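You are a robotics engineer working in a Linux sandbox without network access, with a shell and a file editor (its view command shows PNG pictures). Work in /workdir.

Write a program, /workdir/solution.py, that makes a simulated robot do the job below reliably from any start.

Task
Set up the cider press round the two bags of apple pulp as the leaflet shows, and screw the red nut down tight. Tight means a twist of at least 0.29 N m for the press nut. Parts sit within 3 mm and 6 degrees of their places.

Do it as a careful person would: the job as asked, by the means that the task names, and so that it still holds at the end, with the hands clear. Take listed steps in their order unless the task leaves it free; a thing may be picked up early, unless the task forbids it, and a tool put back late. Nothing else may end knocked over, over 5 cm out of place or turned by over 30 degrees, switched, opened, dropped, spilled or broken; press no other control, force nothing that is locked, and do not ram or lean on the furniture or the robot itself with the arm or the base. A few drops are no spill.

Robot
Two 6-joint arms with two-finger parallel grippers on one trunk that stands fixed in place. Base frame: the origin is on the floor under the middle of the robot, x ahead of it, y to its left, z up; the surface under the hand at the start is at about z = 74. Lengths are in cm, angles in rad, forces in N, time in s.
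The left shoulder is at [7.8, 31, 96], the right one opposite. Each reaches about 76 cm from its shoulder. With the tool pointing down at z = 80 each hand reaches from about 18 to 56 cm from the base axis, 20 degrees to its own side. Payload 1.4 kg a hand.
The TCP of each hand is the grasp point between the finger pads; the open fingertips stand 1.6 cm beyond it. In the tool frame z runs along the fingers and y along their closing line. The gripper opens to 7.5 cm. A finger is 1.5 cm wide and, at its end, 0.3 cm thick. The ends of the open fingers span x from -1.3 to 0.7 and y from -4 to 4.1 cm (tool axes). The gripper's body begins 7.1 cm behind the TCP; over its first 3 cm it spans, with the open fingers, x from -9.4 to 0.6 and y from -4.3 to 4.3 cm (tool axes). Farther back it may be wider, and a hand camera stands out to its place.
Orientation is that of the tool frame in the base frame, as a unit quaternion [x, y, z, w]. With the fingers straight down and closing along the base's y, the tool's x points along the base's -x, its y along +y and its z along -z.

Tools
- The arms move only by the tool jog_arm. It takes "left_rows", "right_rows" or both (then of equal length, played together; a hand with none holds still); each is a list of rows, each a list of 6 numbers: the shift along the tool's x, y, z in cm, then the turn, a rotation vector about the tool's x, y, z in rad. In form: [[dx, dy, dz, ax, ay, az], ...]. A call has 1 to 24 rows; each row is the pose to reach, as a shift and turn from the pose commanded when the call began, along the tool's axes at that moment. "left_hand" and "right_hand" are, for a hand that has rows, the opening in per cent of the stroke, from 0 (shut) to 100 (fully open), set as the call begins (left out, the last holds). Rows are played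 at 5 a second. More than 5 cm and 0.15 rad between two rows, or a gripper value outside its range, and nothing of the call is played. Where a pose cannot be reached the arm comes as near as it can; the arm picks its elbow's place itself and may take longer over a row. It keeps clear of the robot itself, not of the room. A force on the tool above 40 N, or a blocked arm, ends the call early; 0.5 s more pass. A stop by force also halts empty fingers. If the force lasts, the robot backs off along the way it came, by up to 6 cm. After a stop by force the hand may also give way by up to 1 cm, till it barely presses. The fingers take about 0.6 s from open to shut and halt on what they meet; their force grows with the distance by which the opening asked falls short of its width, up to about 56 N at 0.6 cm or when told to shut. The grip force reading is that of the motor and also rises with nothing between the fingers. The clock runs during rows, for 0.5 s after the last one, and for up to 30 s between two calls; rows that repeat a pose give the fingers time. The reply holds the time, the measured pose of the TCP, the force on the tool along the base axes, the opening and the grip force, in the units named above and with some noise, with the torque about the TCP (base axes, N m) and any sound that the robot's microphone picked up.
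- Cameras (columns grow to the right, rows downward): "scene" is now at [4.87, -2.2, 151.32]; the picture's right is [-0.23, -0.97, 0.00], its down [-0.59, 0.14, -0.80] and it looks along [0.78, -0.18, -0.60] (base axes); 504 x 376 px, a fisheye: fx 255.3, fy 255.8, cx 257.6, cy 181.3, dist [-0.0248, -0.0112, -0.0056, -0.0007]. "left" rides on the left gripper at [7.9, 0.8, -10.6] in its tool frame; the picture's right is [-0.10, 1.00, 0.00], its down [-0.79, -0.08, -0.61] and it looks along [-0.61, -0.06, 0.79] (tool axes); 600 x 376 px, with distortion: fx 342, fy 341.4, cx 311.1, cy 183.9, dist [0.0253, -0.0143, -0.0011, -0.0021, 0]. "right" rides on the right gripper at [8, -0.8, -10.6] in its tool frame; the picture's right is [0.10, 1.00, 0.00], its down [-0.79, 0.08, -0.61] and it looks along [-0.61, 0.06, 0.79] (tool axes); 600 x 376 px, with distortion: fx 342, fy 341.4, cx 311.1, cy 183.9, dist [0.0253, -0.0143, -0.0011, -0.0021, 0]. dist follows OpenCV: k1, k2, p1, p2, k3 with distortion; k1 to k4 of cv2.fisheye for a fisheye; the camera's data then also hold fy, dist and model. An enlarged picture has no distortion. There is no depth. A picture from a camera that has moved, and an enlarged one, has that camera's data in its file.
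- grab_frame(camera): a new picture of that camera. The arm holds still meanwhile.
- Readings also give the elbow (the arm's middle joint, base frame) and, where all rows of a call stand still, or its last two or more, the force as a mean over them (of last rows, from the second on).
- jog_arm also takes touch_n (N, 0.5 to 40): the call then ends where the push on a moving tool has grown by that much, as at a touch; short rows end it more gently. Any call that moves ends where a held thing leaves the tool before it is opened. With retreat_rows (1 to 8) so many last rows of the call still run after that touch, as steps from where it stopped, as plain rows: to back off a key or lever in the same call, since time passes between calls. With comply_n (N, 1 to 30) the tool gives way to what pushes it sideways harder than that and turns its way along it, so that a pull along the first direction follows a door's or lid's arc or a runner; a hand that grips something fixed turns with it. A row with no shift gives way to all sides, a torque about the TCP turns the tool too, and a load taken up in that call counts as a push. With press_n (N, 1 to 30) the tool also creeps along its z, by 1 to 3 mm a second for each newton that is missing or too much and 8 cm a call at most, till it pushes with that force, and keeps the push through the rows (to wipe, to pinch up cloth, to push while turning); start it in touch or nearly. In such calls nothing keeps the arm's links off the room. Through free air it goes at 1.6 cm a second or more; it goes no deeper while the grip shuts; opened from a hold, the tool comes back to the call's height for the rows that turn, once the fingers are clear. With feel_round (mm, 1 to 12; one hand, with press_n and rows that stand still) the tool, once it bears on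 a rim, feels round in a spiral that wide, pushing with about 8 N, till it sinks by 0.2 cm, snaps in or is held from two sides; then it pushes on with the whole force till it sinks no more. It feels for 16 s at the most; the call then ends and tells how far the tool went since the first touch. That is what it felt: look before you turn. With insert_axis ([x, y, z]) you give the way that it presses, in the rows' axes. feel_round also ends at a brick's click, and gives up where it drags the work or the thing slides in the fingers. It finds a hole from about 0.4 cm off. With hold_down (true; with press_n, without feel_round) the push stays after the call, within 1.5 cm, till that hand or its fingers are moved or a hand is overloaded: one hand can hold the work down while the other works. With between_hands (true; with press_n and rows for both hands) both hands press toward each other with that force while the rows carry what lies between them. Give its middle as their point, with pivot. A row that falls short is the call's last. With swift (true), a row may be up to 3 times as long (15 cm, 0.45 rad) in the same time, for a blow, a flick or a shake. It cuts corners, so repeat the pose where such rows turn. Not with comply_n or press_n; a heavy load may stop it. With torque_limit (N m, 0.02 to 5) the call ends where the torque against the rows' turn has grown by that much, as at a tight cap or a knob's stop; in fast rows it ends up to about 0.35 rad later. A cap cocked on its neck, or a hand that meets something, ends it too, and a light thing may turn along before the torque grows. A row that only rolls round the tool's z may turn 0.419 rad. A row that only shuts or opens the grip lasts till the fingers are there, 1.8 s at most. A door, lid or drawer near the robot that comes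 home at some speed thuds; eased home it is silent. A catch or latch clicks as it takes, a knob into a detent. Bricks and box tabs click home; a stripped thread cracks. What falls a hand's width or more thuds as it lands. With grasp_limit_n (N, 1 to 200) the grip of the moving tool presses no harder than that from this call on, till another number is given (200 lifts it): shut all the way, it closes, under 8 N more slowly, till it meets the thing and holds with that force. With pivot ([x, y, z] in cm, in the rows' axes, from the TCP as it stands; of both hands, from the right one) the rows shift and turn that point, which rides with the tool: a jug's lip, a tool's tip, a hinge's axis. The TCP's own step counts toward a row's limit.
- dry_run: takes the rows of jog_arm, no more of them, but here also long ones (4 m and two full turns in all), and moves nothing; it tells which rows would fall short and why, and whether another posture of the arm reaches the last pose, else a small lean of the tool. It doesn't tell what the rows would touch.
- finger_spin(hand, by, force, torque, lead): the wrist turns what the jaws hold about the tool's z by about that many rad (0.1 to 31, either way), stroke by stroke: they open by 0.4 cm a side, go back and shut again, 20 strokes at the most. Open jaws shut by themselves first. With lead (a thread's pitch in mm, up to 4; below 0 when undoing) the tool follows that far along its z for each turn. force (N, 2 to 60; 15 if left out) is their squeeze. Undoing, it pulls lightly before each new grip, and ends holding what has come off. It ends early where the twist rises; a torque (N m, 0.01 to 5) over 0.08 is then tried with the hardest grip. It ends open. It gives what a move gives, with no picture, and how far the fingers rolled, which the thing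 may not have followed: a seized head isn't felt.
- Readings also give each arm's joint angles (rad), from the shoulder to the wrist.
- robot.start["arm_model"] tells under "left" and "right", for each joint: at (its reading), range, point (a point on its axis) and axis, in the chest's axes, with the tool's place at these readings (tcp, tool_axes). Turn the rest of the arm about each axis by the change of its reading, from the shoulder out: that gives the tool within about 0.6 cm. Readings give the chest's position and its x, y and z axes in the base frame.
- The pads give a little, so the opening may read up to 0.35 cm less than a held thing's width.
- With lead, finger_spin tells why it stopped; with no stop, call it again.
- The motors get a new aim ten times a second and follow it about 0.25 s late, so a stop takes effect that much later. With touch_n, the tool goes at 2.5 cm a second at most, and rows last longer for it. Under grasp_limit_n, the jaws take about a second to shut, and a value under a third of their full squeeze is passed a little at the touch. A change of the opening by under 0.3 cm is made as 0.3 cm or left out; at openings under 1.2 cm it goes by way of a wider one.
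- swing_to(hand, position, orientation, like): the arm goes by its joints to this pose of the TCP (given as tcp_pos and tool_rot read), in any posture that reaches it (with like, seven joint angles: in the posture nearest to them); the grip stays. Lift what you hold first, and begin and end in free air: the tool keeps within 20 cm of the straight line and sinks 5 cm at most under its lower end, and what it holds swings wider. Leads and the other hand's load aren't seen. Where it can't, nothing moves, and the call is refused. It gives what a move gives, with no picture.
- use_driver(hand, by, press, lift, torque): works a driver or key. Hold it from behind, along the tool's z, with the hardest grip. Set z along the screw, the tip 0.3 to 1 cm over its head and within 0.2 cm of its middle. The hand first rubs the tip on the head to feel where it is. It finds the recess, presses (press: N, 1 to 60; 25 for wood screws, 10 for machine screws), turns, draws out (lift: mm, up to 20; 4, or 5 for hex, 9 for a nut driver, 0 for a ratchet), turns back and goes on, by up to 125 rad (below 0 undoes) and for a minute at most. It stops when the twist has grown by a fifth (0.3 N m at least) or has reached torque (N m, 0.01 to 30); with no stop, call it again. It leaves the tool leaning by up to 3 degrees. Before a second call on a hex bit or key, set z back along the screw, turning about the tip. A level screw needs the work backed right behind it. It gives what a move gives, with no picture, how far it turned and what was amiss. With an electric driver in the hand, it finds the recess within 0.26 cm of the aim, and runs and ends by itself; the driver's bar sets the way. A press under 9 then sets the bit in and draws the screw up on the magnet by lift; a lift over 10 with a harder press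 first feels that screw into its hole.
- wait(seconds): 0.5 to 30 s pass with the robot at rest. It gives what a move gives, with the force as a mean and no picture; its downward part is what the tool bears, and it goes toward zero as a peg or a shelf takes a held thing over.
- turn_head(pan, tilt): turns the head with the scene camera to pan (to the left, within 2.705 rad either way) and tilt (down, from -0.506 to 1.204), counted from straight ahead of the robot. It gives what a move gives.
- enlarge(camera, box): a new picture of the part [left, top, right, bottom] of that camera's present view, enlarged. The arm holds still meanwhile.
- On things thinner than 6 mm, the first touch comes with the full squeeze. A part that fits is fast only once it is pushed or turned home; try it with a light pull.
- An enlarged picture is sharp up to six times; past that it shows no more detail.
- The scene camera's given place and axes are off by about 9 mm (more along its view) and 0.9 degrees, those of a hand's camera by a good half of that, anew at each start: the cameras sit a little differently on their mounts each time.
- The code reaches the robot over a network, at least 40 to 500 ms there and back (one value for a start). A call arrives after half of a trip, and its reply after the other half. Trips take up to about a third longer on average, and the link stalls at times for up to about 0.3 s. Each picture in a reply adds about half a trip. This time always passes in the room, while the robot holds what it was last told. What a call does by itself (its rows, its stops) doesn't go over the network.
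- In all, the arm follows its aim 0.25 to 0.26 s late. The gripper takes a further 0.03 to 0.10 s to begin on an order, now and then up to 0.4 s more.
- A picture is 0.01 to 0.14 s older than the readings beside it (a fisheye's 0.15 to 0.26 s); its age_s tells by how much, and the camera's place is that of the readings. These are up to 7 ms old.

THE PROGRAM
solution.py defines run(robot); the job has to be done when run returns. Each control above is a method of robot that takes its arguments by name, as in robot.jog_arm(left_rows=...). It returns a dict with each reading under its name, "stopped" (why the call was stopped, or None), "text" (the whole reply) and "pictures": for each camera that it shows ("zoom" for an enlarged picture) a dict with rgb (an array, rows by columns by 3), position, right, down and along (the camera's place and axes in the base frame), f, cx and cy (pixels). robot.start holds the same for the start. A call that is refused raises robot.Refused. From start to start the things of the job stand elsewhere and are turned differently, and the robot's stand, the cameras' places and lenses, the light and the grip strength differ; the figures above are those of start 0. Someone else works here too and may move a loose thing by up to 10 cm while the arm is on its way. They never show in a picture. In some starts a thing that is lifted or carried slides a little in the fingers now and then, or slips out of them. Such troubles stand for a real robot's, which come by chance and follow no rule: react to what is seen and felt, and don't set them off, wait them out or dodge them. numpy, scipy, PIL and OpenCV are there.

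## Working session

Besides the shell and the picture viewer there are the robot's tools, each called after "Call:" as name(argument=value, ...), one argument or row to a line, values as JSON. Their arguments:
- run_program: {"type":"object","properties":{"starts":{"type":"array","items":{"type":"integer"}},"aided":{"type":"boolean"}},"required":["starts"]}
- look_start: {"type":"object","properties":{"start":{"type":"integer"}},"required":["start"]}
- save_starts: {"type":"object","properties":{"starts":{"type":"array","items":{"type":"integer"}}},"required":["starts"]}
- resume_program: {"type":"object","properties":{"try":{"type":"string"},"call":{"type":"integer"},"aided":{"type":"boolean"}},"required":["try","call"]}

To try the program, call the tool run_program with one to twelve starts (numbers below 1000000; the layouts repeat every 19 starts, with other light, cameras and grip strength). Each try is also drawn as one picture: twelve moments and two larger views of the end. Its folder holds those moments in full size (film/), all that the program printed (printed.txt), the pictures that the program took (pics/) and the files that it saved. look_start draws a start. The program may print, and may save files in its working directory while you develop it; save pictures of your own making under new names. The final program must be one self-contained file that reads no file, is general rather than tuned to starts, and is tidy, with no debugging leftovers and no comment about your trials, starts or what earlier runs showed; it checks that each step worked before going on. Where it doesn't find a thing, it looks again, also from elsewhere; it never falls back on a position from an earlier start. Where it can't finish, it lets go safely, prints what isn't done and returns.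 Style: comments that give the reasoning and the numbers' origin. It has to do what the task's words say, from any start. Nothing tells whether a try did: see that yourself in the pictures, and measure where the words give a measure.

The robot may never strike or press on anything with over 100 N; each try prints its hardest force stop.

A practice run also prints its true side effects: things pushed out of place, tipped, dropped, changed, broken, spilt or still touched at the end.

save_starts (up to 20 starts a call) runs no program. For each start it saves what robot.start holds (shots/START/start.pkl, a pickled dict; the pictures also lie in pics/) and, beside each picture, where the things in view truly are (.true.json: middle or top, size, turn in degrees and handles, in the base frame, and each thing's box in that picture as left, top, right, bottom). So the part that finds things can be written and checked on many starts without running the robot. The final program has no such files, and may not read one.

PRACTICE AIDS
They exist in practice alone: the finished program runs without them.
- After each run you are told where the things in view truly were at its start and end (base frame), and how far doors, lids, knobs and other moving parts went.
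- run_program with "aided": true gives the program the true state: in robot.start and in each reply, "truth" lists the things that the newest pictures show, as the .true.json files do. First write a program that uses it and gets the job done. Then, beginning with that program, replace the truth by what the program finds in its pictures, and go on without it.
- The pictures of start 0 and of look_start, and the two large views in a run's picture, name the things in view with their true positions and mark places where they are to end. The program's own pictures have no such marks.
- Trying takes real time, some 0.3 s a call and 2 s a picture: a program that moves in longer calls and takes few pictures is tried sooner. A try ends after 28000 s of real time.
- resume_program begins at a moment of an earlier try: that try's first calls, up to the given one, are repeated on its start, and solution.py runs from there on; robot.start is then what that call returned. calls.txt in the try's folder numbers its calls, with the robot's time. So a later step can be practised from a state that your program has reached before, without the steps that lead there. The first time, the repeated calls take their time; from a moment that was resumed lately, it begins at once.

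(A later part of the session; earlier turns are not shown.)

```bash
cd /workdir && cat src/a_geom.py src/b_view.py src/c_parts.py
```

```text
import functools
import itertools

import cv2
import numpy as np
from scipy.spatial import ConvexHull
from scipy.spatial.transform import Rotation

# --------------------------------------------------------------------------
# Poses: 4 x 4 matrices, lengths in cm
# --------------------------------------------------------------------------

EX, EY, EZ = np.eye(3)
rad = np.radians


def unit(v):
    v = np.asarray(v, float)
    return v / np.maximum(np.linalg.norm(v, axis=-1, keepdims=True), 1e-12)


def dot(a, b):
    return (a * b).sum(-1)


def rot(vector):
    shape = np.shape(vector)
    return Rotation.from_rotvec(np.reshape(vector, (-1, 3))).as_matrix().reshape(shape + (3,))


def rot_vector(R):
    return Rotation.from_matrix(R.reshape(-1, 3, 3)).as_rotvec().reshape(R.shape[:-1])


def pose(R=np.eye(3), p=(0, 0, 0)):
    """One pose, or a stack of them if R or p is a stack."""
    R, p = np.asarray(R, float), np.asarray(p, float)
    T = np.zeros(np.broadcast_shapes(R.shape[:-2], p.shape[:-1]) + (4, 4))
    T[..., :3, :3], T[..., :3, 3], T[..., 3, 3] = R, p, 1
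    return T


def shift(x=0.0, y=0.0, z=0.0):
    return pose(p=(x, y, z))


def turned(about_x=0.0, about_y=0.0, about_z=0.0):
    """A turn by a rotation vector in degrees."""
    return pose(rot(rad([about_x, about_y, about_z])))


def flat(x=0.0, y=0.0, z=0.0, yaw=0.0):
    return pose(rot(yaw * EZ), (x, y, z))


def inv(T):
    R = np.swapaxes(T[..., :3, :3], -1, -2)
    return pose(R, -(R @ T[..., :3, 3:])[..., 0])


def apply(T, points):
    return points @ np.swapaxes(T[..., :3, :3], -1, -2) + T[..., None, :3, 3]


def to_row(T):
    """A pose as shift and rotation vector, the form of a jog_arm row."""
    return np.concatenate([T[..., :3, 3], rot_vector(T[..., :3, :3])], -1)


def from_row(row):
    row = np.asarray(row, float)
    return pose(rot(row[..., 3:]), row[..., :3])


def between(A, B, fractions):
    """Poses on the straight way from A to B."""
    return A @ from_row(np.multiply.outer(fractions, to_row(inv(A) @ B)))


def gap(A, B):
    """Distance (cm) and angle (rad) between two poses."""
    row = to_row(inv(A) @ B)
    return np.linalg.norm(row[..., :3], axis=-1), np.linalg.norm(row[..., 3:], axis=-1)


def yaw_of(T):
    return np.arctan2(T[1, 0], T[0, 0])


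def tilt_of(T):
    return np.arccos(np.clip(T[2, 2], -1, 1))


def wrap(angle):
    return (angle + np.pi) % (2 * np.pi) - np.pi


# --------------------------------------------------------------------------
# Shapes: solids for sight lines and clearance, edges for matching pictures
# --------------------------------------------------------------------------

def in_box(points, low, high):
    """The indices of the points in a box; heights are tested first, as they rule out most."""
    near = np.flatnonzero(points[:, 2] < high[2])
    return near[((points[near] > low) & (points[near] < high)).all(1)]


class Solid:
    """Planes (normal . x <= offset), cut by a cylinder and bored by another, both about local z."""

    def __init__(self, normals, offsets, frame, bounds, outer=None, bore=None):
        self.normals, self.offsets = np.array(normals, float), np.array(offsets, float)
        self.to_local, self.outer, self.bore = inv(frame), outer, bore
        self.corners = apply(frame, np.array(list(itertools.product(*zip(*bounds)))))
        self.low, self.high = self.corners.min(0), self.corners.max(0)

    def distance(self, points):
        """Signed distance; exact for boxes and cylinders, too small off the corners of a hull."""
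        p = points @ self.to_local[:3, :3].T + self.to_local[:3, 3]
        d = self.normals @ p.T - self.offsets[:, None]
        if len(d) > 6:
            return d.max(0)
        if self.outer:
            d = np.vstack([d, np.hypot(p[:, 0], p[:, 1]) - self.outer])
        if self.bore:
            d = np.vstack([d, self.bore - np.hypot(p[:, 0], p[:, 1])])
        return np.sqrt((np.maximum(d, 0) ** 2).sum(0)) + np.minimum(d.max(0), 0)

    def entry(self, eye, rays):
        """The multiple of each ray at which it first meets the solid (inf: never)."""
        o = self.to_local[:3, :3] @ eye + self.to_local[:3, 3]
        v = rays @ self.to_local[:3, :3].T
        speed = self.normals @ v.T + 1e-12
        t = (self.offsets - self.normals @ o)[:, None] / speed
        near = np.where(speed < 0, t, 0).max(0).clip(0)
        far = np.where(speed > 0, t, np.inf).min(0)

        def cylinder(radius):
            a, b = v[:, 0] ** 2 + v[:, 1] ** 2 + 1e-12, v[:, :2] @ o[:2]
            half = np.sqrt(np.maximum(b * b - a * (o[:2] @ o[:2] - radius ** 2), 0))
            return (-b - half) / a, (-b + half) / a

        if self.outer:
            first, last = cylinder(self.outer)
            near, far = np.maximum(near, first), np.minimum(far, last)
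        if self.bore:
            first, last = cylinder(self.bore)
            near = np.where((near >= first) & (near < last), last, near)
        return np.where(near < far, near, np.inf)


class Shape:
    """A rigid thing, built up from boxes, cylinders and hulls.

    An edge sample holds a point, the edge's direction, the normals of the two faces
    that meet there, the radius to which it is rounded, and whether it shows as a
    crease too or only as an outline. A rounded edge's point lies on the rounding's
    axis, so that the side of a cylinder is just an edge with a large radius. Its shade
    tells whether the first face is known to be lighter (1) or darker (-1) than what adjoins it.
    """

    def __init__(self, spacing=0.3):
        self.spacing, self.shade = spacing, 0
        self.solids, self.samples, self.surface = [], [], []

    def _edge(self, frame, points, along, face_a, face_b, radius, crease):
        R, ones = frame[:3, :3], np.ones((len(points), 1))
        self.samples.append(np.hstack(
            [apply(frame, points)] + [ones * v @ R.T for v in (along, face_a, face_b)]
            + [ones * radius, ones * crease, ones * self.shade]))

    def _steps(self, length):
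        n = max(1, int(length / self.spacing + 0.613))
        return (np.arange(n)[:, None] + 0.5) / n

    def line(self, a, b, face_a, face_b, radius=0.0, crease=True, frame=np.eye(4)):
        a, b = np.array(a, float), np.array(b, float)
        points = a + (b - a) * self._steps(np.linalg.norm(b - a))
        self._edge(frame, points, unit(b - a), face_a, face_b, radius, crease)

    def arc(self, r, z, up, out=1, span=(0, 2 * np.pi), radius=0.0, crease=True, frame=np.eye(4)):
        """The rim between a flat face (up = +-1) and a round one (out = -1 for a bore)."""
        a = span[0] + (span[1] - span[0]) * self._steps(r * (span[1] - span[0]))
        radial = np.cos(a) * EX + np.sin(a) * EY
        points = radial * (r - out * radius) + (z - up * radius) * EZ
        self._edge(frame, points, np.cross(EZ, radial), up * EZ, out * radial, radius, crease)

    def sides(self, r, z0, z1, span=(0, 2 * np.pi), frame=np.eye(4)):
        """The outline of a cylinder's wall, in four sectors."""
        a = np.linspace(*span, 5)[:, None] + 1e-3
        radial = np.cos(a) * EX + np.sin(a) * EY
        for n0, n1 in zip(radial, radial[1:]):
            self.line(z0 * EZ, z1 * EZ, n0, n1, r, False, frame)

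    def box(self, low, high, radius=0.0, bore=None, frame=np.eye(4), edges="all"):
        low, high = np.array(low, float), np.array(high, float)
        self.solids.append(Solid(np.r_[np.eye(3), -np.eye(3)], np.r_[high, -low], frame, (low, high), bore=bore))
        middle, half = (low + high) / 2, (high - low) / 2 - radius
        for k, si, sj in itertools.product(range(3), (-1, 1), (-1, 1)):
            along, ni, nj = np.eye(3)[k], si * np.eye(3)[k - 1], sj * np.eye(3)[k - 2]
            if edges == "all" or (edges == "top" and (ni + nj)[2] > 0):
                point = middle + (ni + nj) * half
                self.line(point - along * half, point + along * half, ni, nj, radius, True, frame)
        if bore:
            self.arc(bore, high[2], 1, -1, frame=frame)
            self.arc(bore, low[2], -1, -1, frame=frame)
        return self

    def cylinder(self, r, z0, z1, bore=None, radius=0.0, frame=np.eye(4), rims=(-1, 1)):
        self.solids.append(Solid([EZ, -EZ], [z1, -z0], frame, ((-r, -r, z0), (r, r, z1)), r, bore))
        for up in rims:
            self.arc(r, z1 if up > 0 else z0, up, radius=radius, frame=frame)
            if bore:
                self.arc(bore, z1 if up > 0 else z0, up, -1, frame=frame)
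        if rims:
            self.sides(r, z0 + radius, z1 - radius, frame=frame)
        return self

    def half_disc(self, r, chord, z0, z1, frame=np.eye(4)):
        """The part of a cylinder beyond the plane y = chord."""
        self.solids.append(Solid([EZ, -EZ, -EY], [z1, -z0, -chord], frame, ((-r, chord, z0), (r, r, z1)), r))
        a = np.arcsin(chord / r)
        x = r * np.cos(a)
        for s, z in ((-1, z0), (1, z1)):
            self.arc(r, z, s, span=(a, np.pi - a), frame=frame)
            self.line((-x, chord, z), (x, chord, z), s * EZ, -EY, frame=frame)
            self.line((s * x, chord, z0), (s * x, chord, z1), -EY, (s * x / r, chord / r, 0), frame=frame)
        self.sides(r, z0, z1, (a, np.pi - a), frame)
        return self

    def hull(self, corners):
        hull = ConvexHull(np.reshape(corners, (-1, 3)))
        planes = np.unique(hull.equations.round(3), axis=0)
        self.solids.append(Solid(planes[:, :3], -planes[:, 3], np.eye(4), (hull.min_bound, hull.max_bound)))
        return self

    def loft(self, rings, creases=(), levels=None):
        """The edges of a skin over rings of corners, which follow each other along z.

        creases: the corners whose edges show as lines; levels: the rings that make edges.
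        """
        rings = np.array(rings, float)
        following = np.roll(rings, -1, axis=1)
        faces = unit(np.cross(following[1:] - rings[:-1], rings[1:] - following[:-1]))
        faces *= np.sign(dot(faces, rings[:-1] - rings[:-1].mean(1, keepdims=True)).sum())
        cap = np.ones_like(faces[:1]) * EZ * np.sign(rings[-1, 0, 2] - rings[0, 0, 2])
        capped = np.concatenate([-cap, faces, cap])
        for i, j in np.ndindex(rings.shape[:2]):
            if i < len(faces):
                self.line(rings[i, j], rings[i + 1, j], faces[i, j - 1], faces[i, j], crease=j in creases)
            if levels is None or i in levels:
                self.line(rings[i, j], following[i, j], capped[i, j], capped[i + 1, j], crease=False)
        return self

    def finish(self, reach):
        """reach: the radius about the origin within which the whole shape lies."""
        self.reach = reach
        self.corners = np.vstack([solid.corners for solid in self.solids])
        self.edges = np.vstack(self.samples) if self.samples else np.zeros((0, 15))
        return self

    def distance(self, points, within=np.inf):
        """Signed distance of each point, as far as it is under `within`."""
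        nearest = np.full(len(points), float(within))
        for solid in self.solids:
            near = in_box(points, solid.low - within, solid.high + within)
            nearest[near] = np.minimum(nearest[near], solid.distance(points[near]))
        return nearest

    def entry(self, eye, rays):
        hit = np.full(len(rays), np.inf)
        near = np.linalg.norm(np.cross(unit(rays), eye), axis=1) < self.reach
        if near.any():
            hit[near] = np.min([solid.entry(eye, rays[near]) for solid in self.solids], axis=0)
        return hit


class Node:
    """A frame in the tree of things: its pose in its parent's frame, and perhaps a shape.

    doubt: for a part, the spread within which its pose is known.
    quality: how well it explained the picture in which it was found, from 0 to 1.
    stigma: a cost for each time that taking it has failed, so that others are tried first.
    """

    def __init__(self, T, parent=None, shape=None, kind=None):
        self.T, self.parent, self.kind = T, parent, kind
        self.doubt, self.quality, self.stigma = None, 1.0, 0.0
        self.shape = shape or (kind and kind.shape)

    @property
    def world(self):
        return self.T if self.parent is None else self.parent.world @ self.T

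    def place(self, T):
        self.T = T if self.parent is None else inv(self.parent.world) @ T

    def hang_on(self, parent):
        T, self.parent = self.world, parent
        self.place(T)

    def rides_on(self, other):
        return self is other or (self.parent is not None and self.parent.rides_on(other))


# --------------------------------------------------------------------------
# Pictures, and fitting shapes to the edges in them
# --------------------------------------------------------------------------

DIRECTIONS = 12     # edge directions told apart in the coarse search, 15 degrees each


def camera_pose(picture):
    axes = np.array([picture["right"], picture["down"], picture["along"]]).T
    return pose(Rotation.from_matrix(axes).as_matrix(), picture["position"])


def sample(image, uv):
    """Bilinear values of an image at pixel places of any shape."""
    places = uv.reshape(-1, 2).astype(np.float32)
    padded = np.resize(places, (len(places) // 1000 + 1, 1000, 2))   # remap limits each side's length
    values = cv2.remap(image, padded, None, cv2.INTER_LINEAR, borderMode=cv2.BORDER_REPLICATE)
    return values.reshape((-1,) + image.shape[2:])[:len(places)].reshape(uv.shape[:-1] + image.shape[2:])


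class View:
    """A picture freed of distortion, with its edges, taken by the camera at a node."""

    def __init__(self, picture, camera):
        self.camera = camera
        self.f = np.array([picture["f"], picture.get("fy", picture["f"])])
        self.centre = np.array([picture["cx"], picture["cy"]])
        rgb = picture["rgb"]
        if picture.get("model") == "radial":
            K = np.array([[self.f[0], 0, self.centre[0]], [0, self.f[1], self.centre[1]], [0, 0, 1]])
            maps = cv2.initUndistortRectifyMap(K, np.array(picture["dist"]), None, K,
                                               rgb.shape[1::-1], cv2.CV_32FC1)
            rgb = cv2.remap(rgb, *maps, cv2.INTER_CUBIC, borderMode=cv2.BORDER_REPLICATE)
        self.rgb, self.size = rgb, np.array(rgb.shape[1::-1])
        self.smooth = cv2.GaussianBlur(rgb.astype(np.float32), (0, 0), 0.9)
        self._find_edges()

    def _find_edges(self):
        # The root of the brightness evens out edges in light and in shadow. Colour
        # differences count double: they tell things apart, where shadows change only brightness.
        r, g, b = np.moveaxis(np.sqrt(self.smooth + 10), 2, 0)
        channels = np.dstack([(r + g + b) / 3, (r - b), (r + b) / 2 - g])
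        self.dx = cv2.Scharr(channels, cv2.CV_32F, 1, 0) / 32
        self.dy = cv2.Scharr(channels, cv2.CV_32F, 0, 1) / 32
        xx, yy, xy = dot(self.dx, self.dx), dot(self.dy, self.dy), dot(self.dx, self.dy)
        xx, yy, xy = (cv2.GaussianBlur(m, (0, 0), 0.7) for m in (xx, yy, xy))
< truncated lines 352-514 >
...= np.eye(6)
    if pivot is not None:
        motions[:3, 3:] = np.cross(np.eye(3), T[:3, 3] - pivot).T
    return (np.kron(np.eye(2), T[:3, :3].T) @ motions * sigmas)[:, sigmas > 0]


def root(covariance):
    """The spread that has this covariance."""
    values, vectors = np.linalg.eigh(covariance)
    return (vectors * np.sqrt(values.clip(0)))[:, values > 1e-10]


def search(outlines, node, prior, tries=1500):
    """Moves a node to where its outlines best lie on edges, anywhere within the prior.

    Random poses are scored, the best kept and varied, with ever less slack.
    """
    outlines = [o for o in outlines if len(o.index)]
    total = sum(len(o.index) for o in outlines)
    if total < 8:
        return
    rng = np.random.default_rng(0)
    thin = max(1, round(total / 250))
    motions = [(o.motion(node)[::thin] @ prior).astype(np.float32) for o in outlines]
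    pixels = np.sqrt(np.mean(np.concatenate(motions) ** 2) * 2 * prior.shape[1])
    best, scale = np.zeros((1, prior.shape[1])), 1.2
    while True:
        slack = max(1.2, 0.22 * scale * pixels)
        tried = best[rng.integers(len(best), size=tries)] + scale * rng.normal(size=(tries, prior.shape[1]))
        tried = np.r_[best, tried].astype(np.float32)
        score = np.zeros(len(tried))
        for o, motion in zip(outlines, motions):
            uv = o.uv[::thin].astype(np.float32) + np.tensordot(tried, motion, (1, 2))
            score += (1 / (1 + (o.view.edge_distance(uv, o.normals[::thin]) / slack) ** 2)).sum(1)
        score = score * thin / total - 0.004 * (tried ** 2).sum(1)
        best = tried[np.argsort(-score)[:40]]
        if scale * pixels < 1.5:
            break
        scale *= 0.62
    node.T = node.T @ from_row(prior @ best[0])
    for o in outlines:
        o.update()


def refine(outlines, priors, means=None, windows=(3.0, 2.0, 1.5, 1.2, 1.0)):
    """Least-squares fit of several nodes at once; returns each node's remaining covariance.

    priors maps a node to its spread, means to the pose about which that spread holds.
    """
    outlines = [o for o in outlines if len(o.index)]
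    nodes = list(priors)
    ends = np.cumsum([priors[n].shape[1] for n in nodes])
    state = np.concatenate([np.linalg.pinv(priors[n]) @ to_row(inv((means or {}).get(n, n.T)) @ n.T)
                            for n in nodes])
    for window in windows:
        information, pull = np.eye(len(state)), -state
        for o in outlines:
            offset, weight = o.match(window)
            # Neighbouring samples share their errors, so each counts as if good to 1.5 px only.
            weight = weight / (1 + (offset / (0.7 * window)) ** 2) ** 2 / 1.5 ** 2
            J = np.hstack([dot(np.swapaxes(o.motion(n) @ priors[n], 1, 2), o.normals[:, None])
                           for n in nodes])
            information += J.T @ (J * weight[:, None])
            pull += J.T @ (offset * weight)
        step = np.linalg.solve(information, pull)
        state = state + step
        for node, part in zip(nodes, np.split(step, ends[:-1])):
            node.T = node.T @ from_row(priors[node] @ part)
        for o in outlines:
            o.update()
    covariance = np.linalg.inv(information)
    return {n: priors[n] @ covariance[b - priors[n].shape[1]:b, b - priors[n].shape[1]:b] @ priors[n].T
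            for n, b in zip(nodes, ends)}


def agreement(outlines):
    """The share of the samples that lie on an edge, and how many samples there are."""
    found = np.concatenate([o.found() for o in outlines] + [np.zeros(0, bool)])
    return (found.mean() if len(found) else 0.0), len(found)


# --------------------------------------------------------------------------
# The parts of the press. Their sizes are fitted to enlarged pictures of them;
# each part's origin is the middle of its box, with z up as it sits in the press.
# --------------------------------------------------------------------------

TABLE = 74.0            # the table's top
TRAY = TABLE + 0.4      # the floor of the trays
PAN_FLOOR = 3.3         # heights in the pan's frame: origin on the table under the spindle,
SLOT_TOP = 4.82         # y towards the tab
SPINDLE_TOP = 19.7
THREAD_START = 18.95     # where the nut's underside comes to rest before it is turned
SLOT_RING = 7.12        # the middle of the slots, from the spindle


def pan_shape():
    s = Shape(0.4)
    s.cylinder(11.2, 0, PAN_FLOOR - 0.02, rims=()).cylinder(11.23, PAN_FLOOR, 5.09, bore=10.89, rims=())
    s.arc(11.23, 5.09, 1)
    s.arc(10.89, 5.09, 1, -1)
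    s.shade = 1
    for k in range(10):
        frame = flat(yaw=rad(36 * k))
        for y in (SLOT_RING - 0.8, SLOT_RING + 0.8):
            s.box((-1.7, y - 0.13, PAN_FLOOR), (1.7, y + 0.13, SLOT_TOP), frame=frame, edges=None)
            for side in (-1, 1):    # blur makes a bright wall look a little thicker than it is
                s.line((-1.7, y + side * 0.17, SLOT_TOP), (1.7, y + side * 0.17, SLOT_TOP),
                       EZ, side * EY, frame=frame)
        s.box((-0.35, 6.83, PAN_FLOOR), (0.35, 8.16, SLOT_TOP), frame=flat(yaw=rad(36 * k + 18)), edges="top")
    s.shade = 0
    s.cylinder(0.7, PAN_FLOOR, SPINDLE_TOP - 0.4, rims=(-1,))
    s.cylinder(0.56, SPINDLE_TOP - 0.4, SPINDLE_TOP, rims=(1,))
    s.box((-2.22, 11.1, 4.5), (2.22, 13.05, 4.9), edges="top")
    s.cylinder(0.65, 11.2, 13.0, frame=pose(rot(np.pi / 2 * EX), (0, 0, 3.94)), rims=(1,))
    return s.finish(21)


def bag_shape():
    """A round cushion, cut flat 1 cm from its axis and domed above and below."""
    rings = []
    for z, r, chord in ((0, 4.2, 2.2), (0.45, 5.62, 1.12), (1.45, 5.82, 1.0),
                        (5.0, 5.85, 0.98), (6.2, 5.7, 1.13), (6.5, 4.2, 2.2)):
        a = np.linspace(np.arcsin(chord / r), np.pi - np.arcsin(chord / r), 13)
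        rings.append(np.c_[0.985 * r * np.cos(a), r * np.sin(a) - 3.4, np.full(13, z - 3.25)])
    return Shape(0.4).loft(rings[1:-1]).hull(rings).finish(7.5)


def hoop_shape():
    s = Shape(0.4)
    s.cylinder(8.45, 0.6, 0.9, bore=6.89, rims=(1,)).cylinder(8.45, -0.9, 0.9, bore=8.1, rims=())
    s.arc(8.45, -0.9, -1)
    return s.finish(8.6)


def board_shape():
    s = Shape().half_disc(6.26, 0.9, -0.75, 0.75, frame=shift(y=-3.55))
    return s.box((-0.81, -1.7, 0.75), (0.81, 1.72, 2.55), 0.08).finish(7)


def nut_shape():
    s = Shape(0.2).cylinder(1.66, -1.38, 1.38, bore=0.755)
    for side in (-1, 1):
        s.cylinder(0.545, 1.6, 4.95, radius=0.2, frame=pose(rot(side * np.pi / 2 * EY), 0.52 * EZ), rims=(1,))
    return s.finish(5.2)


def box_shape(size, radius=0.0, bore=None):
    half = np.array(size) / 2
    return Shape().box(-half, half, radius, bore).finish(np.linalg.norm(half))


def surface_points(shape, spacing=0.45):
    """Points on a shape's edges, about evenly spread: they stand for it in clearance tests."""
    E = shape.edges
    points = E[:, :3] + unit(E[:, 6:9] + E[:, 9:12]) * E[:, 12:13]
    return points[np.unique(np.rint(points / spacing), axis=0, return_index=True)[1]]


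PAD = np.array([-0.3, 0.0, 0.9])    # the middle of the finger pads, in the tool's frame


def pinches(width, axis, sites, frames=(np.eye(4),)):
    """Grips that close along an axis of the part: the tool's pose on it, the width, and a cost.

    sites: where the pads' middle may lie, each with its cost. The fingers may come from all round.
    """
    grips = []
    for frame, (*site, cost), y, angle in itertools.product(frames, sites, (axis, -axis), rad(np.arange(0, 360, 12))):
        z = rot(angle * axis) @ -(EZ if abs(axis[2]) < 0.5 else EX)
        grips.append((frame @ pose(np.c_[np.cross(y, z), y, z], site) @ shift(*-PAD), width, cost))
    return grips


def ring(step):
    return [turned(about_z=angle) for angle in np.arange(0, 360, step)]


class Kind:
    """What is known of one sort of part.

    colour: which of a view's colour masks its pixels pass.
    rests: the ways it can lie, the usual one first, each with the angle after which it looks the same again.
    alike: the turns that leave it as it is.
    squeeze: the grip force for it, N.
    hollow: whether one looks through it at its middle.
    sunk: the level up to which a holder may hide it while it stands.
    """

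    def __init__(self, name, count, shape, colour, rests, alike=(np.eye(4),), grips=(),
                 squeeze=200, hollow=False, sunk=None):
        self.name, self.count, self.shape, self.colour = name, count, shape, colour
        self.rests = [(shift(z=height) @ turned(*turn), period) for turn, height, period in rests]
        self.alike, self.squeeze, self.hollow, self.sunk = np.array(alike), squeeze, hollow, sunk
        self.points = surface_points(shape)
        if grips:
            self.grips, self.widths, self.costs = map(np.array, zip(*grips))


UPRIGHT, ON_FRONT, ON_SIDE, UPSIDE_DOWN = (0, 0, 0), (90, 0, 0), (0, 90, 0), (180, 0, 0)
BOX_TURNS = [np.eye(4), turned(180, 0, 0), turned(0, 180, 0), turned(0, 0, 180)]
BOTH_ENDS = [np.eye(4), turned(0, 0, 180)]

PAN = Kind("pan", 1, pan_shape(), "red", [], hollow=True,
           grips=[grip for grip in pinches(0.34, EY, [(0, 11.06, 4.75, 0)], ring(9)) if grip[0][2, 2] < -0.7])
BAG = Kind("bag", 2, bag_shape(), "pale", [(UPRIGHT, 3.25, 360), (ON_FRONT, 2.4, 180)],
           [np.eye(4), turned(0, 180, 0)],
           grips=[grip for x, width in ((0, 4.85), (1.2, 4.8), (2.2, 4.6), (3.0, 4.3), (3.6, 3.95))
                  for grip in pinches(width, EY, [(side * x, width / 2 - 2.4, z, 0.5 * x + 0.4 * z)
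                                                  for side in {1, -1 if x else 1} for z in (0.9, 1.6)],
                                      [np.eye(4), turned(0, 180, 0)])])
STAVE = Kind("stave", 10, box_shape((3.45, 1.2, 9.0), 0.15), "wood",
             [(UPRIGHT, 4.5, 180), (ON_FRONT, 0.6, 180), (ON_SIDE, 1.725, 180)], BOX_TURNS,
             pinches(1.2, EY, [(0, 0, 3.2, 0), (-0.8, 0, 3.6, 0.5), (0.8, 0, 3.6, 0.5)], BOX_TURNS[:2])
             + pinches(3.45, EX, [(0, 0, 3.4, 1.0), (0, 0, 3.9, 1.5), (0, 0.35, 2.8, 2), (0, -0.35, 2.8, 2),
                                  (0, 0.55, 4.0, 2.5), (0, -0.55, 4.0, 2.5)],
                       BOX_TURNS[:2]),
             sunk=TRAY + 1.4)
HOOP = Kind("hoop", 1, hoop_shape(), "grey", [(UPRIGHT, 0.9, 1)], ring(20),
            pinches(1.56, EY, [(0, 7.67, 0.9, 0)], ring(20)), hollow=True)
BOARD = Kind("half board", 2, board_shape(), "pale", [(UPRIGHT, 0.75, 360)],
             grips=pinches(1.62, EX, [(0, 0, 1.85, 0), (0, -0.9, 1.85, 0.4), (0, 0.9, 1.85, 0.6),
                                      (0, 0, 2.2, 1.0), (0, -0.8, 2.2, 1.2)])
             + pinches(3.42, EY, [(0, 0, 1.85, 0.8)]))
BLOCK = Kind("block", 2, box_shape((2.4, 8.57, 3.0), 0.08), "wood",
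             [(UPRIGHT, 1.5, 180), (ON_SIDE, 1.2, 180)], BOX_TURNS,
             pinches(2.4, EX, [(0, y, z, 0.2 * y + z - 0.4) for y in (0, 2, 3.3) for z in (0.4, 1.1)], BOX_TURNS)
             + pinches(3.0, EZ, [(0, y, 0, 1.0) for y in (-3, 0, 3)]))
CROSS = Kind("drilled block", 1, box_shape((10.4, 4.04, 2.15), bore=0.785), "pale",
             [(UPRIGHT, 1.075, 180), (ON_FRONT, 2.02, 180)], BOX_TURNS,
             pinches(4.04, EY, [(x, 0, 0.15, 0.3 * x) for x in (0, 2.2, 4.0)], BOX_TURNS)
             + pinches(2.15, EZ, [(x, 0, 0, 1.0) for x in (-3, 3)]), hollow=True)
WASHER = Kind("washer", 1, Shape(0.2).cylinder(1.98, -0.465, 0.465, bore=0.78).finish(2.1), "grey",
              [(UPRIGHT, 0.465, 1)], ring(20), pinches(3.96, EY, [(0, 0, 0.45, 0), (0, 0, 0.6, 0.5)], ring(20)[:9]),
              hollow=True)
NUT = Kind("nut", 1, nut_shape(), "red", [(UPRIGHT, 1.38, 180)], BOTH_ENDS,
           [(turned(about_z=skew) @ T, width, abs(skew) / 30) for skew in (0, -15, 15, -28, 28)
            for T, width, _ in pinches(3.32, EY, [(0, 0, 0.2, 0)])], hollow=True)
KINDS = (HOOP, BAG, BOARD, CROSS, BLOCK, STAVE, NUT, WASHER)


class Place:
    """Where a part is to go, in the frame of `base`.

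    way_in: offsets in the place's own axes, by which the part comes to stand just over its seat.
    led: whether a slot or the spindle leads it from there on.
    drop: how far over its seat it is let go. Pressed down, the soft arm would slide it aside.
    graze: by how much the fingers may come closer to the press than is usual.
    turns: the turns of the part that will do.
    """

    def __init__(self, kind, T, way_in, base=None, led=False, drop=0.0, graze=0.0, turns=None):
        self.kind, self.T, self.way_in, self.base = kind, T, way_in, base
        self.led, self.drop, self.graze = led, drop, graze
        self.turns = kind.alike if turns is None else np.array(turns)
        self.thing = None
        self.leeway = 0.3 if led or kind is HOOP else 0.18     # what is led can't be off by more than its play

    @property
    def world(self):
        return self.T if self.base is None else self.base.world @ self.T

    def error(self, thing):
        """How far (cm) and by what angle a thing is off this place; its height is known to 1 mm only."""
        offset = inv(self.world) @ thing.world
        angle = tilt_of(offset) if len(self.turns) > 4 else gap(self.turns, offset)[1].min()
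        return np.linalg.norm(np.r_[offset[:2, 3], max(abs(offset[2, 3]) - 0.1, 0)]), angle


def leaflet_steps(pan):
    """The leaflet's steps 2 to 10, each a list of places; step 1 is the pan itself.

    Each part stands on the one before it, so the heights add up from the pan's floor.
    """
    bags, boards, blocks, cross, washer = PAN_FLOOR + np.cumsum([0.03, 6.51, 1.53, 3.06, 2.22])

    def places(kind, angles, x, y, z, *way_in, **options):
        return [Place(kind, turned(about_z=angle) @ shift(x, y, z), way_in, pan, **options) for angle in angles]

    def on_spindle(kind, foot, **options):
        rise = SPINDLE_TOP - foot
        return places(kind, [0], 0, 0, foot + kind.rests[0][0][2, 3], (0, 0, rise + 1.5), (0, 0, rise + 0.4),
                      led=True, **options)

    def staves(first):
        rise = SLOT_TOP - PAN_FLOOR
        return places(STAVE, first + 36 * np.arange(5), 0, SLOT_RING, PAN_FLOOR + 4.5,
                      (0, 2.0, rise + 1.8), (0, 0, rise + 0.45), led=True)

    return [places(BAG, (0, 180), 0, 3.4, bags + 3.25, (0, 1.5, 3.8), (0, 0, 2.2), drop=0.22),
            staves(0), staves(180),
            # The inner finger would land on a stave and tip it, so the hoop is let go as its skirt gets round them.
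            places(HOOP, [0], 0, 0, PAN_FLOOR + 8.45, (0, 0, 10.8), (0, 0, 2.1), drop=1.1),
            # Behind the spindle, a board can only be reached with the spindle between the fingers.
            places(BOARD, (0, 180), 0, 3.54, boards + 0.75, (0, 1.5, 4.6), (0, 0, 3.3), drop=0.25, graze=0.3),
            places(BLOCK, (0, 180), 2.8, 0, blocks + 1.5, (0.7, 0, 3.4), (0, 0, 2.0), drop=0.22, graze=0.2),
            on_spindle(CROSS, cross, drop=0.25), on_spindle(WASHER, washer, drop=0.25),
            on_spindle(NUT, THREAD_START, turns=ring(20))]
```

```bash
cd /workdir && sed -n 48,215p src/b_view.py
```

```text
        xx, yy, xy = (cv2.GaussianBlur(m, (0, 0), 0.7) for m in (xx, yy, xy))
        strength = np.sqrt(np.hypot(xx - yy, 2 * xy))
        angle = np.arctan2(2 * xy, xx - yy) / 2
        # Most of a picture is plain, so its lower quartile of gradients measures the grain.
        self.floor = max(0.05, 3.0 * float(np.percentile(strength, 25)))
        grid = np.dstack(np.meshgrid(*(np.arange(n, dtype=np.float32) for n in self.size)))
        step = np.dstack([np.cos(angle), np.sin(angle)])
        # On a mottled surface, such as the bags' cloth, an edge has to stand out from the mottling.
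        mottling = cv2.medianBlur((40 * np.minimum(strength / self.floor, 1.5)).astype(np.uint8), 15) / 40
        ridge = strength > self.floor * np.maximum(1, 2.3 * mottling)
        for side in (-1, 1):
            ridge &= strength >= cv2.remap(strength, grid + side * step, None, cv2.INTER_LINEAR)
        self.ridge, self.angle = ridge, angle

    def distances(self):
        """For each edge direction, every pixel's distance to the nearest such edge."""
        maps = []
        for k in range(DIRECTIONS):
            alike = np.cos(2 * (self.angle - k * np.pi / DIRECTIONS)) > np.cos(2 * rad(17))
            maps.append(cv2.distanceTransform((~(self.ridge & alike)).astype(np.uint8), cv2.DIST_L2, 3))
        return np.array(maps).ravel()

    def colours(self):
        """Coarse colour masks. They are taken relative to the table's wood, which cancels a colour cast."""
        r, g, b = np.moveaxis(np.log(self.smooth + 8), 2, 0)
        wood = (r - b > 0.35) & (r - 2 * g + b < 0.25) & (g > 4.2)
        r, g, b = (c - np.median(c[wood] if wood.any() else c) for c in (r, g, b))
        warmth, redness = r - b, r - 2 * g + b
        masks = dict(red=redness > 0.35, wood=(warmth > -0.33) & (redness < 0.3),
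                     table=(np.abs(warmth) < 0.33) & (np.abs(redness) < 0.22),
                     pale=(warmth < 0.15) & ((warmth > -0.72) | (g > 0.6)) & (g > -0.9), grey=(warmth < -0.35) & (g < 0.4))
        return {name: mask.ravel() for name, mask in masks.items()}

    def pixel(self, uv):
        u, v = ((uv[..., k] + 0.5).astype(np.int32).clip(0, self.size[k] - 1) for k in (0, 1))
        return v * int(self.size[0]) + u

    def edge_distance(self, uv, normals):
        k = np.rint(np.arctan2(normals[..., 1], normals[..., 0]) * DIRECTIONS / np.pi).astype(int)
        return self.distances.take(k % DIRECTIONS * self.size.prod() + self.pixel(uv))

    def in_picture(self, p):
        """The pixels of points that are given in the camera's frame."""
        depth = np.maximum(p[..., 2], 0.5)
        return np.stack([p[..., k] / depth * float(self.f[k]) + float(self.centre[k]) for k in (0, 1)], -1)

    def project(self, points):
        return self.in_picture(apply(inv(self.camera.world), points))

    def rays(self, uv):
        xy = (uv - self.centre) / self.f
        return np.concatenate([xy, np.ones_like(xy[..., :1])], -1) @ self.camera.world[:3, :3].T

    def on_level(self, uv, z):
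        """Where the sight lines through these pixels meet the level z."""
        eye, rays = self.camera.world[:3, 3], self.rays(uv)
        return eye + rays * ((z - eye[2]) / rays[..., 2:])

    def inside(self, uv, margin=3):
        return ((uv > margin) & (uv < self.size - 1 - margin)).all(-1)

    def first_hit(self, rays, bodies):
        """For each ray, how far it gets, and which of the bodies stops it (-1: none)."""
        eye = self.camera.world[:3, 3]
        hits = [np.full(len(rays), 1e9)]
        for body in bodies:
            local = inv(body.world)
            hits.append(body.shape.entry(local[:3, :3] @ eye + local[:3, 3], rays @ local[:3, :3].T))
        return np.min(hits, axis=0), np.argmin(hits, axis=0) - 1


class Outline:
    """The edge samples of one body that show in one view."""

    def __init__(self, view, body, blockers, clip=True):
        self.view, self.body = view, body
        self.index = np.arange(len(body.shape.edges))
        keep = self.update() & (view.inside(self.uv) | (not clip))
        if body.kind and body.kind.sunk:
            keep &= self.points[:, 2] > body.kind.sunk * (abs(body.world[2, 2]) > 0.9)
        if keep.any():
            # The solids have sharp edges, which stand 0.41 radii proud of rounded ones. The test
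            # is made outside them, so that no edge hides behind its own faces.
            proud = 0.05 + 0.45 * np.minimum(body.shape.edges[:, 12:13], 1.0)
            rays = (self.points + proud * self.outward - view.camera.world[:3, 3])[keep]
            reach, _ = view.first_hit(rays, blockers)
            keep[keep] = reach > 1 - 0.1 / np.linalg.norm(rays, axis=1)
        self.index = self.index[keep]
        self.update()

    def update(self):
        """Projects the samples anew; returns which of them face the camera."""
        view, T, E = self.view, self.body.world, self.body.shape.edges[self.index]
        camera = view.camera.world
        axis = apply(T, E[:, :3])
        along, face_a, face_b = (E[:, k:k + 3] @ T[:3, :3].T for k in (3, 6, 9))
        sight = unit(axis - camera[:3, 3])
        radius = E[:, 12:13]
        lean = radius[:, 0] / np.linalg.norm(axis - camera[:3, 3], axis=1)
        front_a, front_b = dot(face_a, sight) < -lean, dot(face_b, sight) < -lean
        self.silhouette = front_a != front_b
        middle, across = unit(face_a + face_b), np.cross(along, sight)
        side = unit(across) * np.sign(dot(across, middle))[:, None]
        self.outward = np.where(self.silhouette[:, None], side, middle)
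        self.points = axis + radius * self.outward
        p = apply(inv(camera), self.points)
        depth = np.maximum(p[:, 2:], 1e-3)
        self.uv = p[:, :2] / depth * view.f + view.centre
        # slope: pixels moved for each cm that a point moves in the world
        self.slope = (camera[:3, :2].T - (p[:, :2] / depth)[..., None] * camera[:3, 2]) \
            * (view.f / depth)[..., None]
        tangent = unit(dot(self.slope, along[:, None]))
        self.normals = tangent[:, ::-1] * [1, -1]
        away = np.where(self.silhouette[:, None], side, face_b)
        self.normals *= np.where(dot(self.normals, dot(self.slope, away[:, None])) < 0, -1, 1)[:, None]
        self.shade = E[:, 14]
        seen = self.silhouette | (front_a & front_b & (E[:, 13] > 0))
        return seen & (p[:, 2] > 2) & (np.linalg.norm(across, axis=1) > 0.25)

    def motion(self, node):
        """Pixels that each sample moves for a small shift and turn of a node, in its own axes."""
        sign = int(self.body.rides_on(node)) - int(self.view.camera.rides_on(node))
        T = node.world
        lever = np.cross((self.points - T[:3, 3])[:, None], self.slope)
        return sign * np.concatenate([self.slope @ T[:3, :3], lever @ T[:3, :3]], -1)

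    def match(self, window):
        """The offset (px) along each normal to the best edge within about `window`, and its weight."""
        view = self.view
        steps = np.arange(-np.ceil(2 * window + 1), np.ceil(2 * window + 1) + 0.1, 0.5)
        uv = self.uv[:, None] + self.normals[:, None] * steps[:, None]
        dx, dy = sample(view.dx, uv), sample(view.dy, uv)
        nx, ny = self.normals[:, 0, None, None], self.normals[:, 1, None, None]
        rise = dx * nx + dy * ny
        across = np.linalg.norm(rise, axis=-1)
        along = np.linalg.norm(dx * ny - dy * nx, axis=-1)
        before, here, after = across[:, :-2], across[:, 1:-1], across[:, 2:]
        peak = (here >= before) & (here > after) & (here > view.floor) & (along[:, 1:-1] < 0.6 * here)
        # Shade is judged in green, in which steel and the red pan differ most.
        peak &= (rise[:, 1:-1, 0] - rise[:, 1:-1, 2] * 2 / 3) * self.shade[:, None] <= 0
        merit = peak * here / (here + 3 * view.floor) * np.exp(-0.5 * (steps[1:-1] / window) ** 2)
        rows, best = np.arange(len(uv)), merit.argmax(1)
        a, b, c = before[rows, best], here[rows, best], after[rows, best]
        offset = steps[1:-1][best] + 0.25 * ((a - c) / np.minimum(a - 2 * b + c, -1e-9)).clip(-1, 1)
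        return offset, peak[rows, best] * b / (b + view.floor)

    def found(self, within=1.5):
        """Which samples have an edge of the picture right on them."""
        if not len(self.index):
            return np.zeros(0, bool)
        offset, weight = self.match(within)
        return (weight > 0) & (np.abs(offset) < within)


def spread(shift_cm, turn_deg, T=np.eye(4), pivot=None):
    """A prior: how far a node may be off, along and about its own axes (one sigma).

    With the node's pose T in some frame given, the numbers are meant along that frame's
    axes instead, and with a pivot, the turns are about that point of the frame.
    """
    sigmas = np.r_[np.ones(3) * shift_cm, rad(np.ones(3) * turn_deg)]
    motions = np.eye(6)
    if pivot is not None:
        motions[:3, 3:] = np.cross(np.eye(3), T[:3, 3] - pivot).T
    return (np.kron(np.eye(2), T[:3, :3].T) @ motions * sigmas)[:, sigmas > 0]
```

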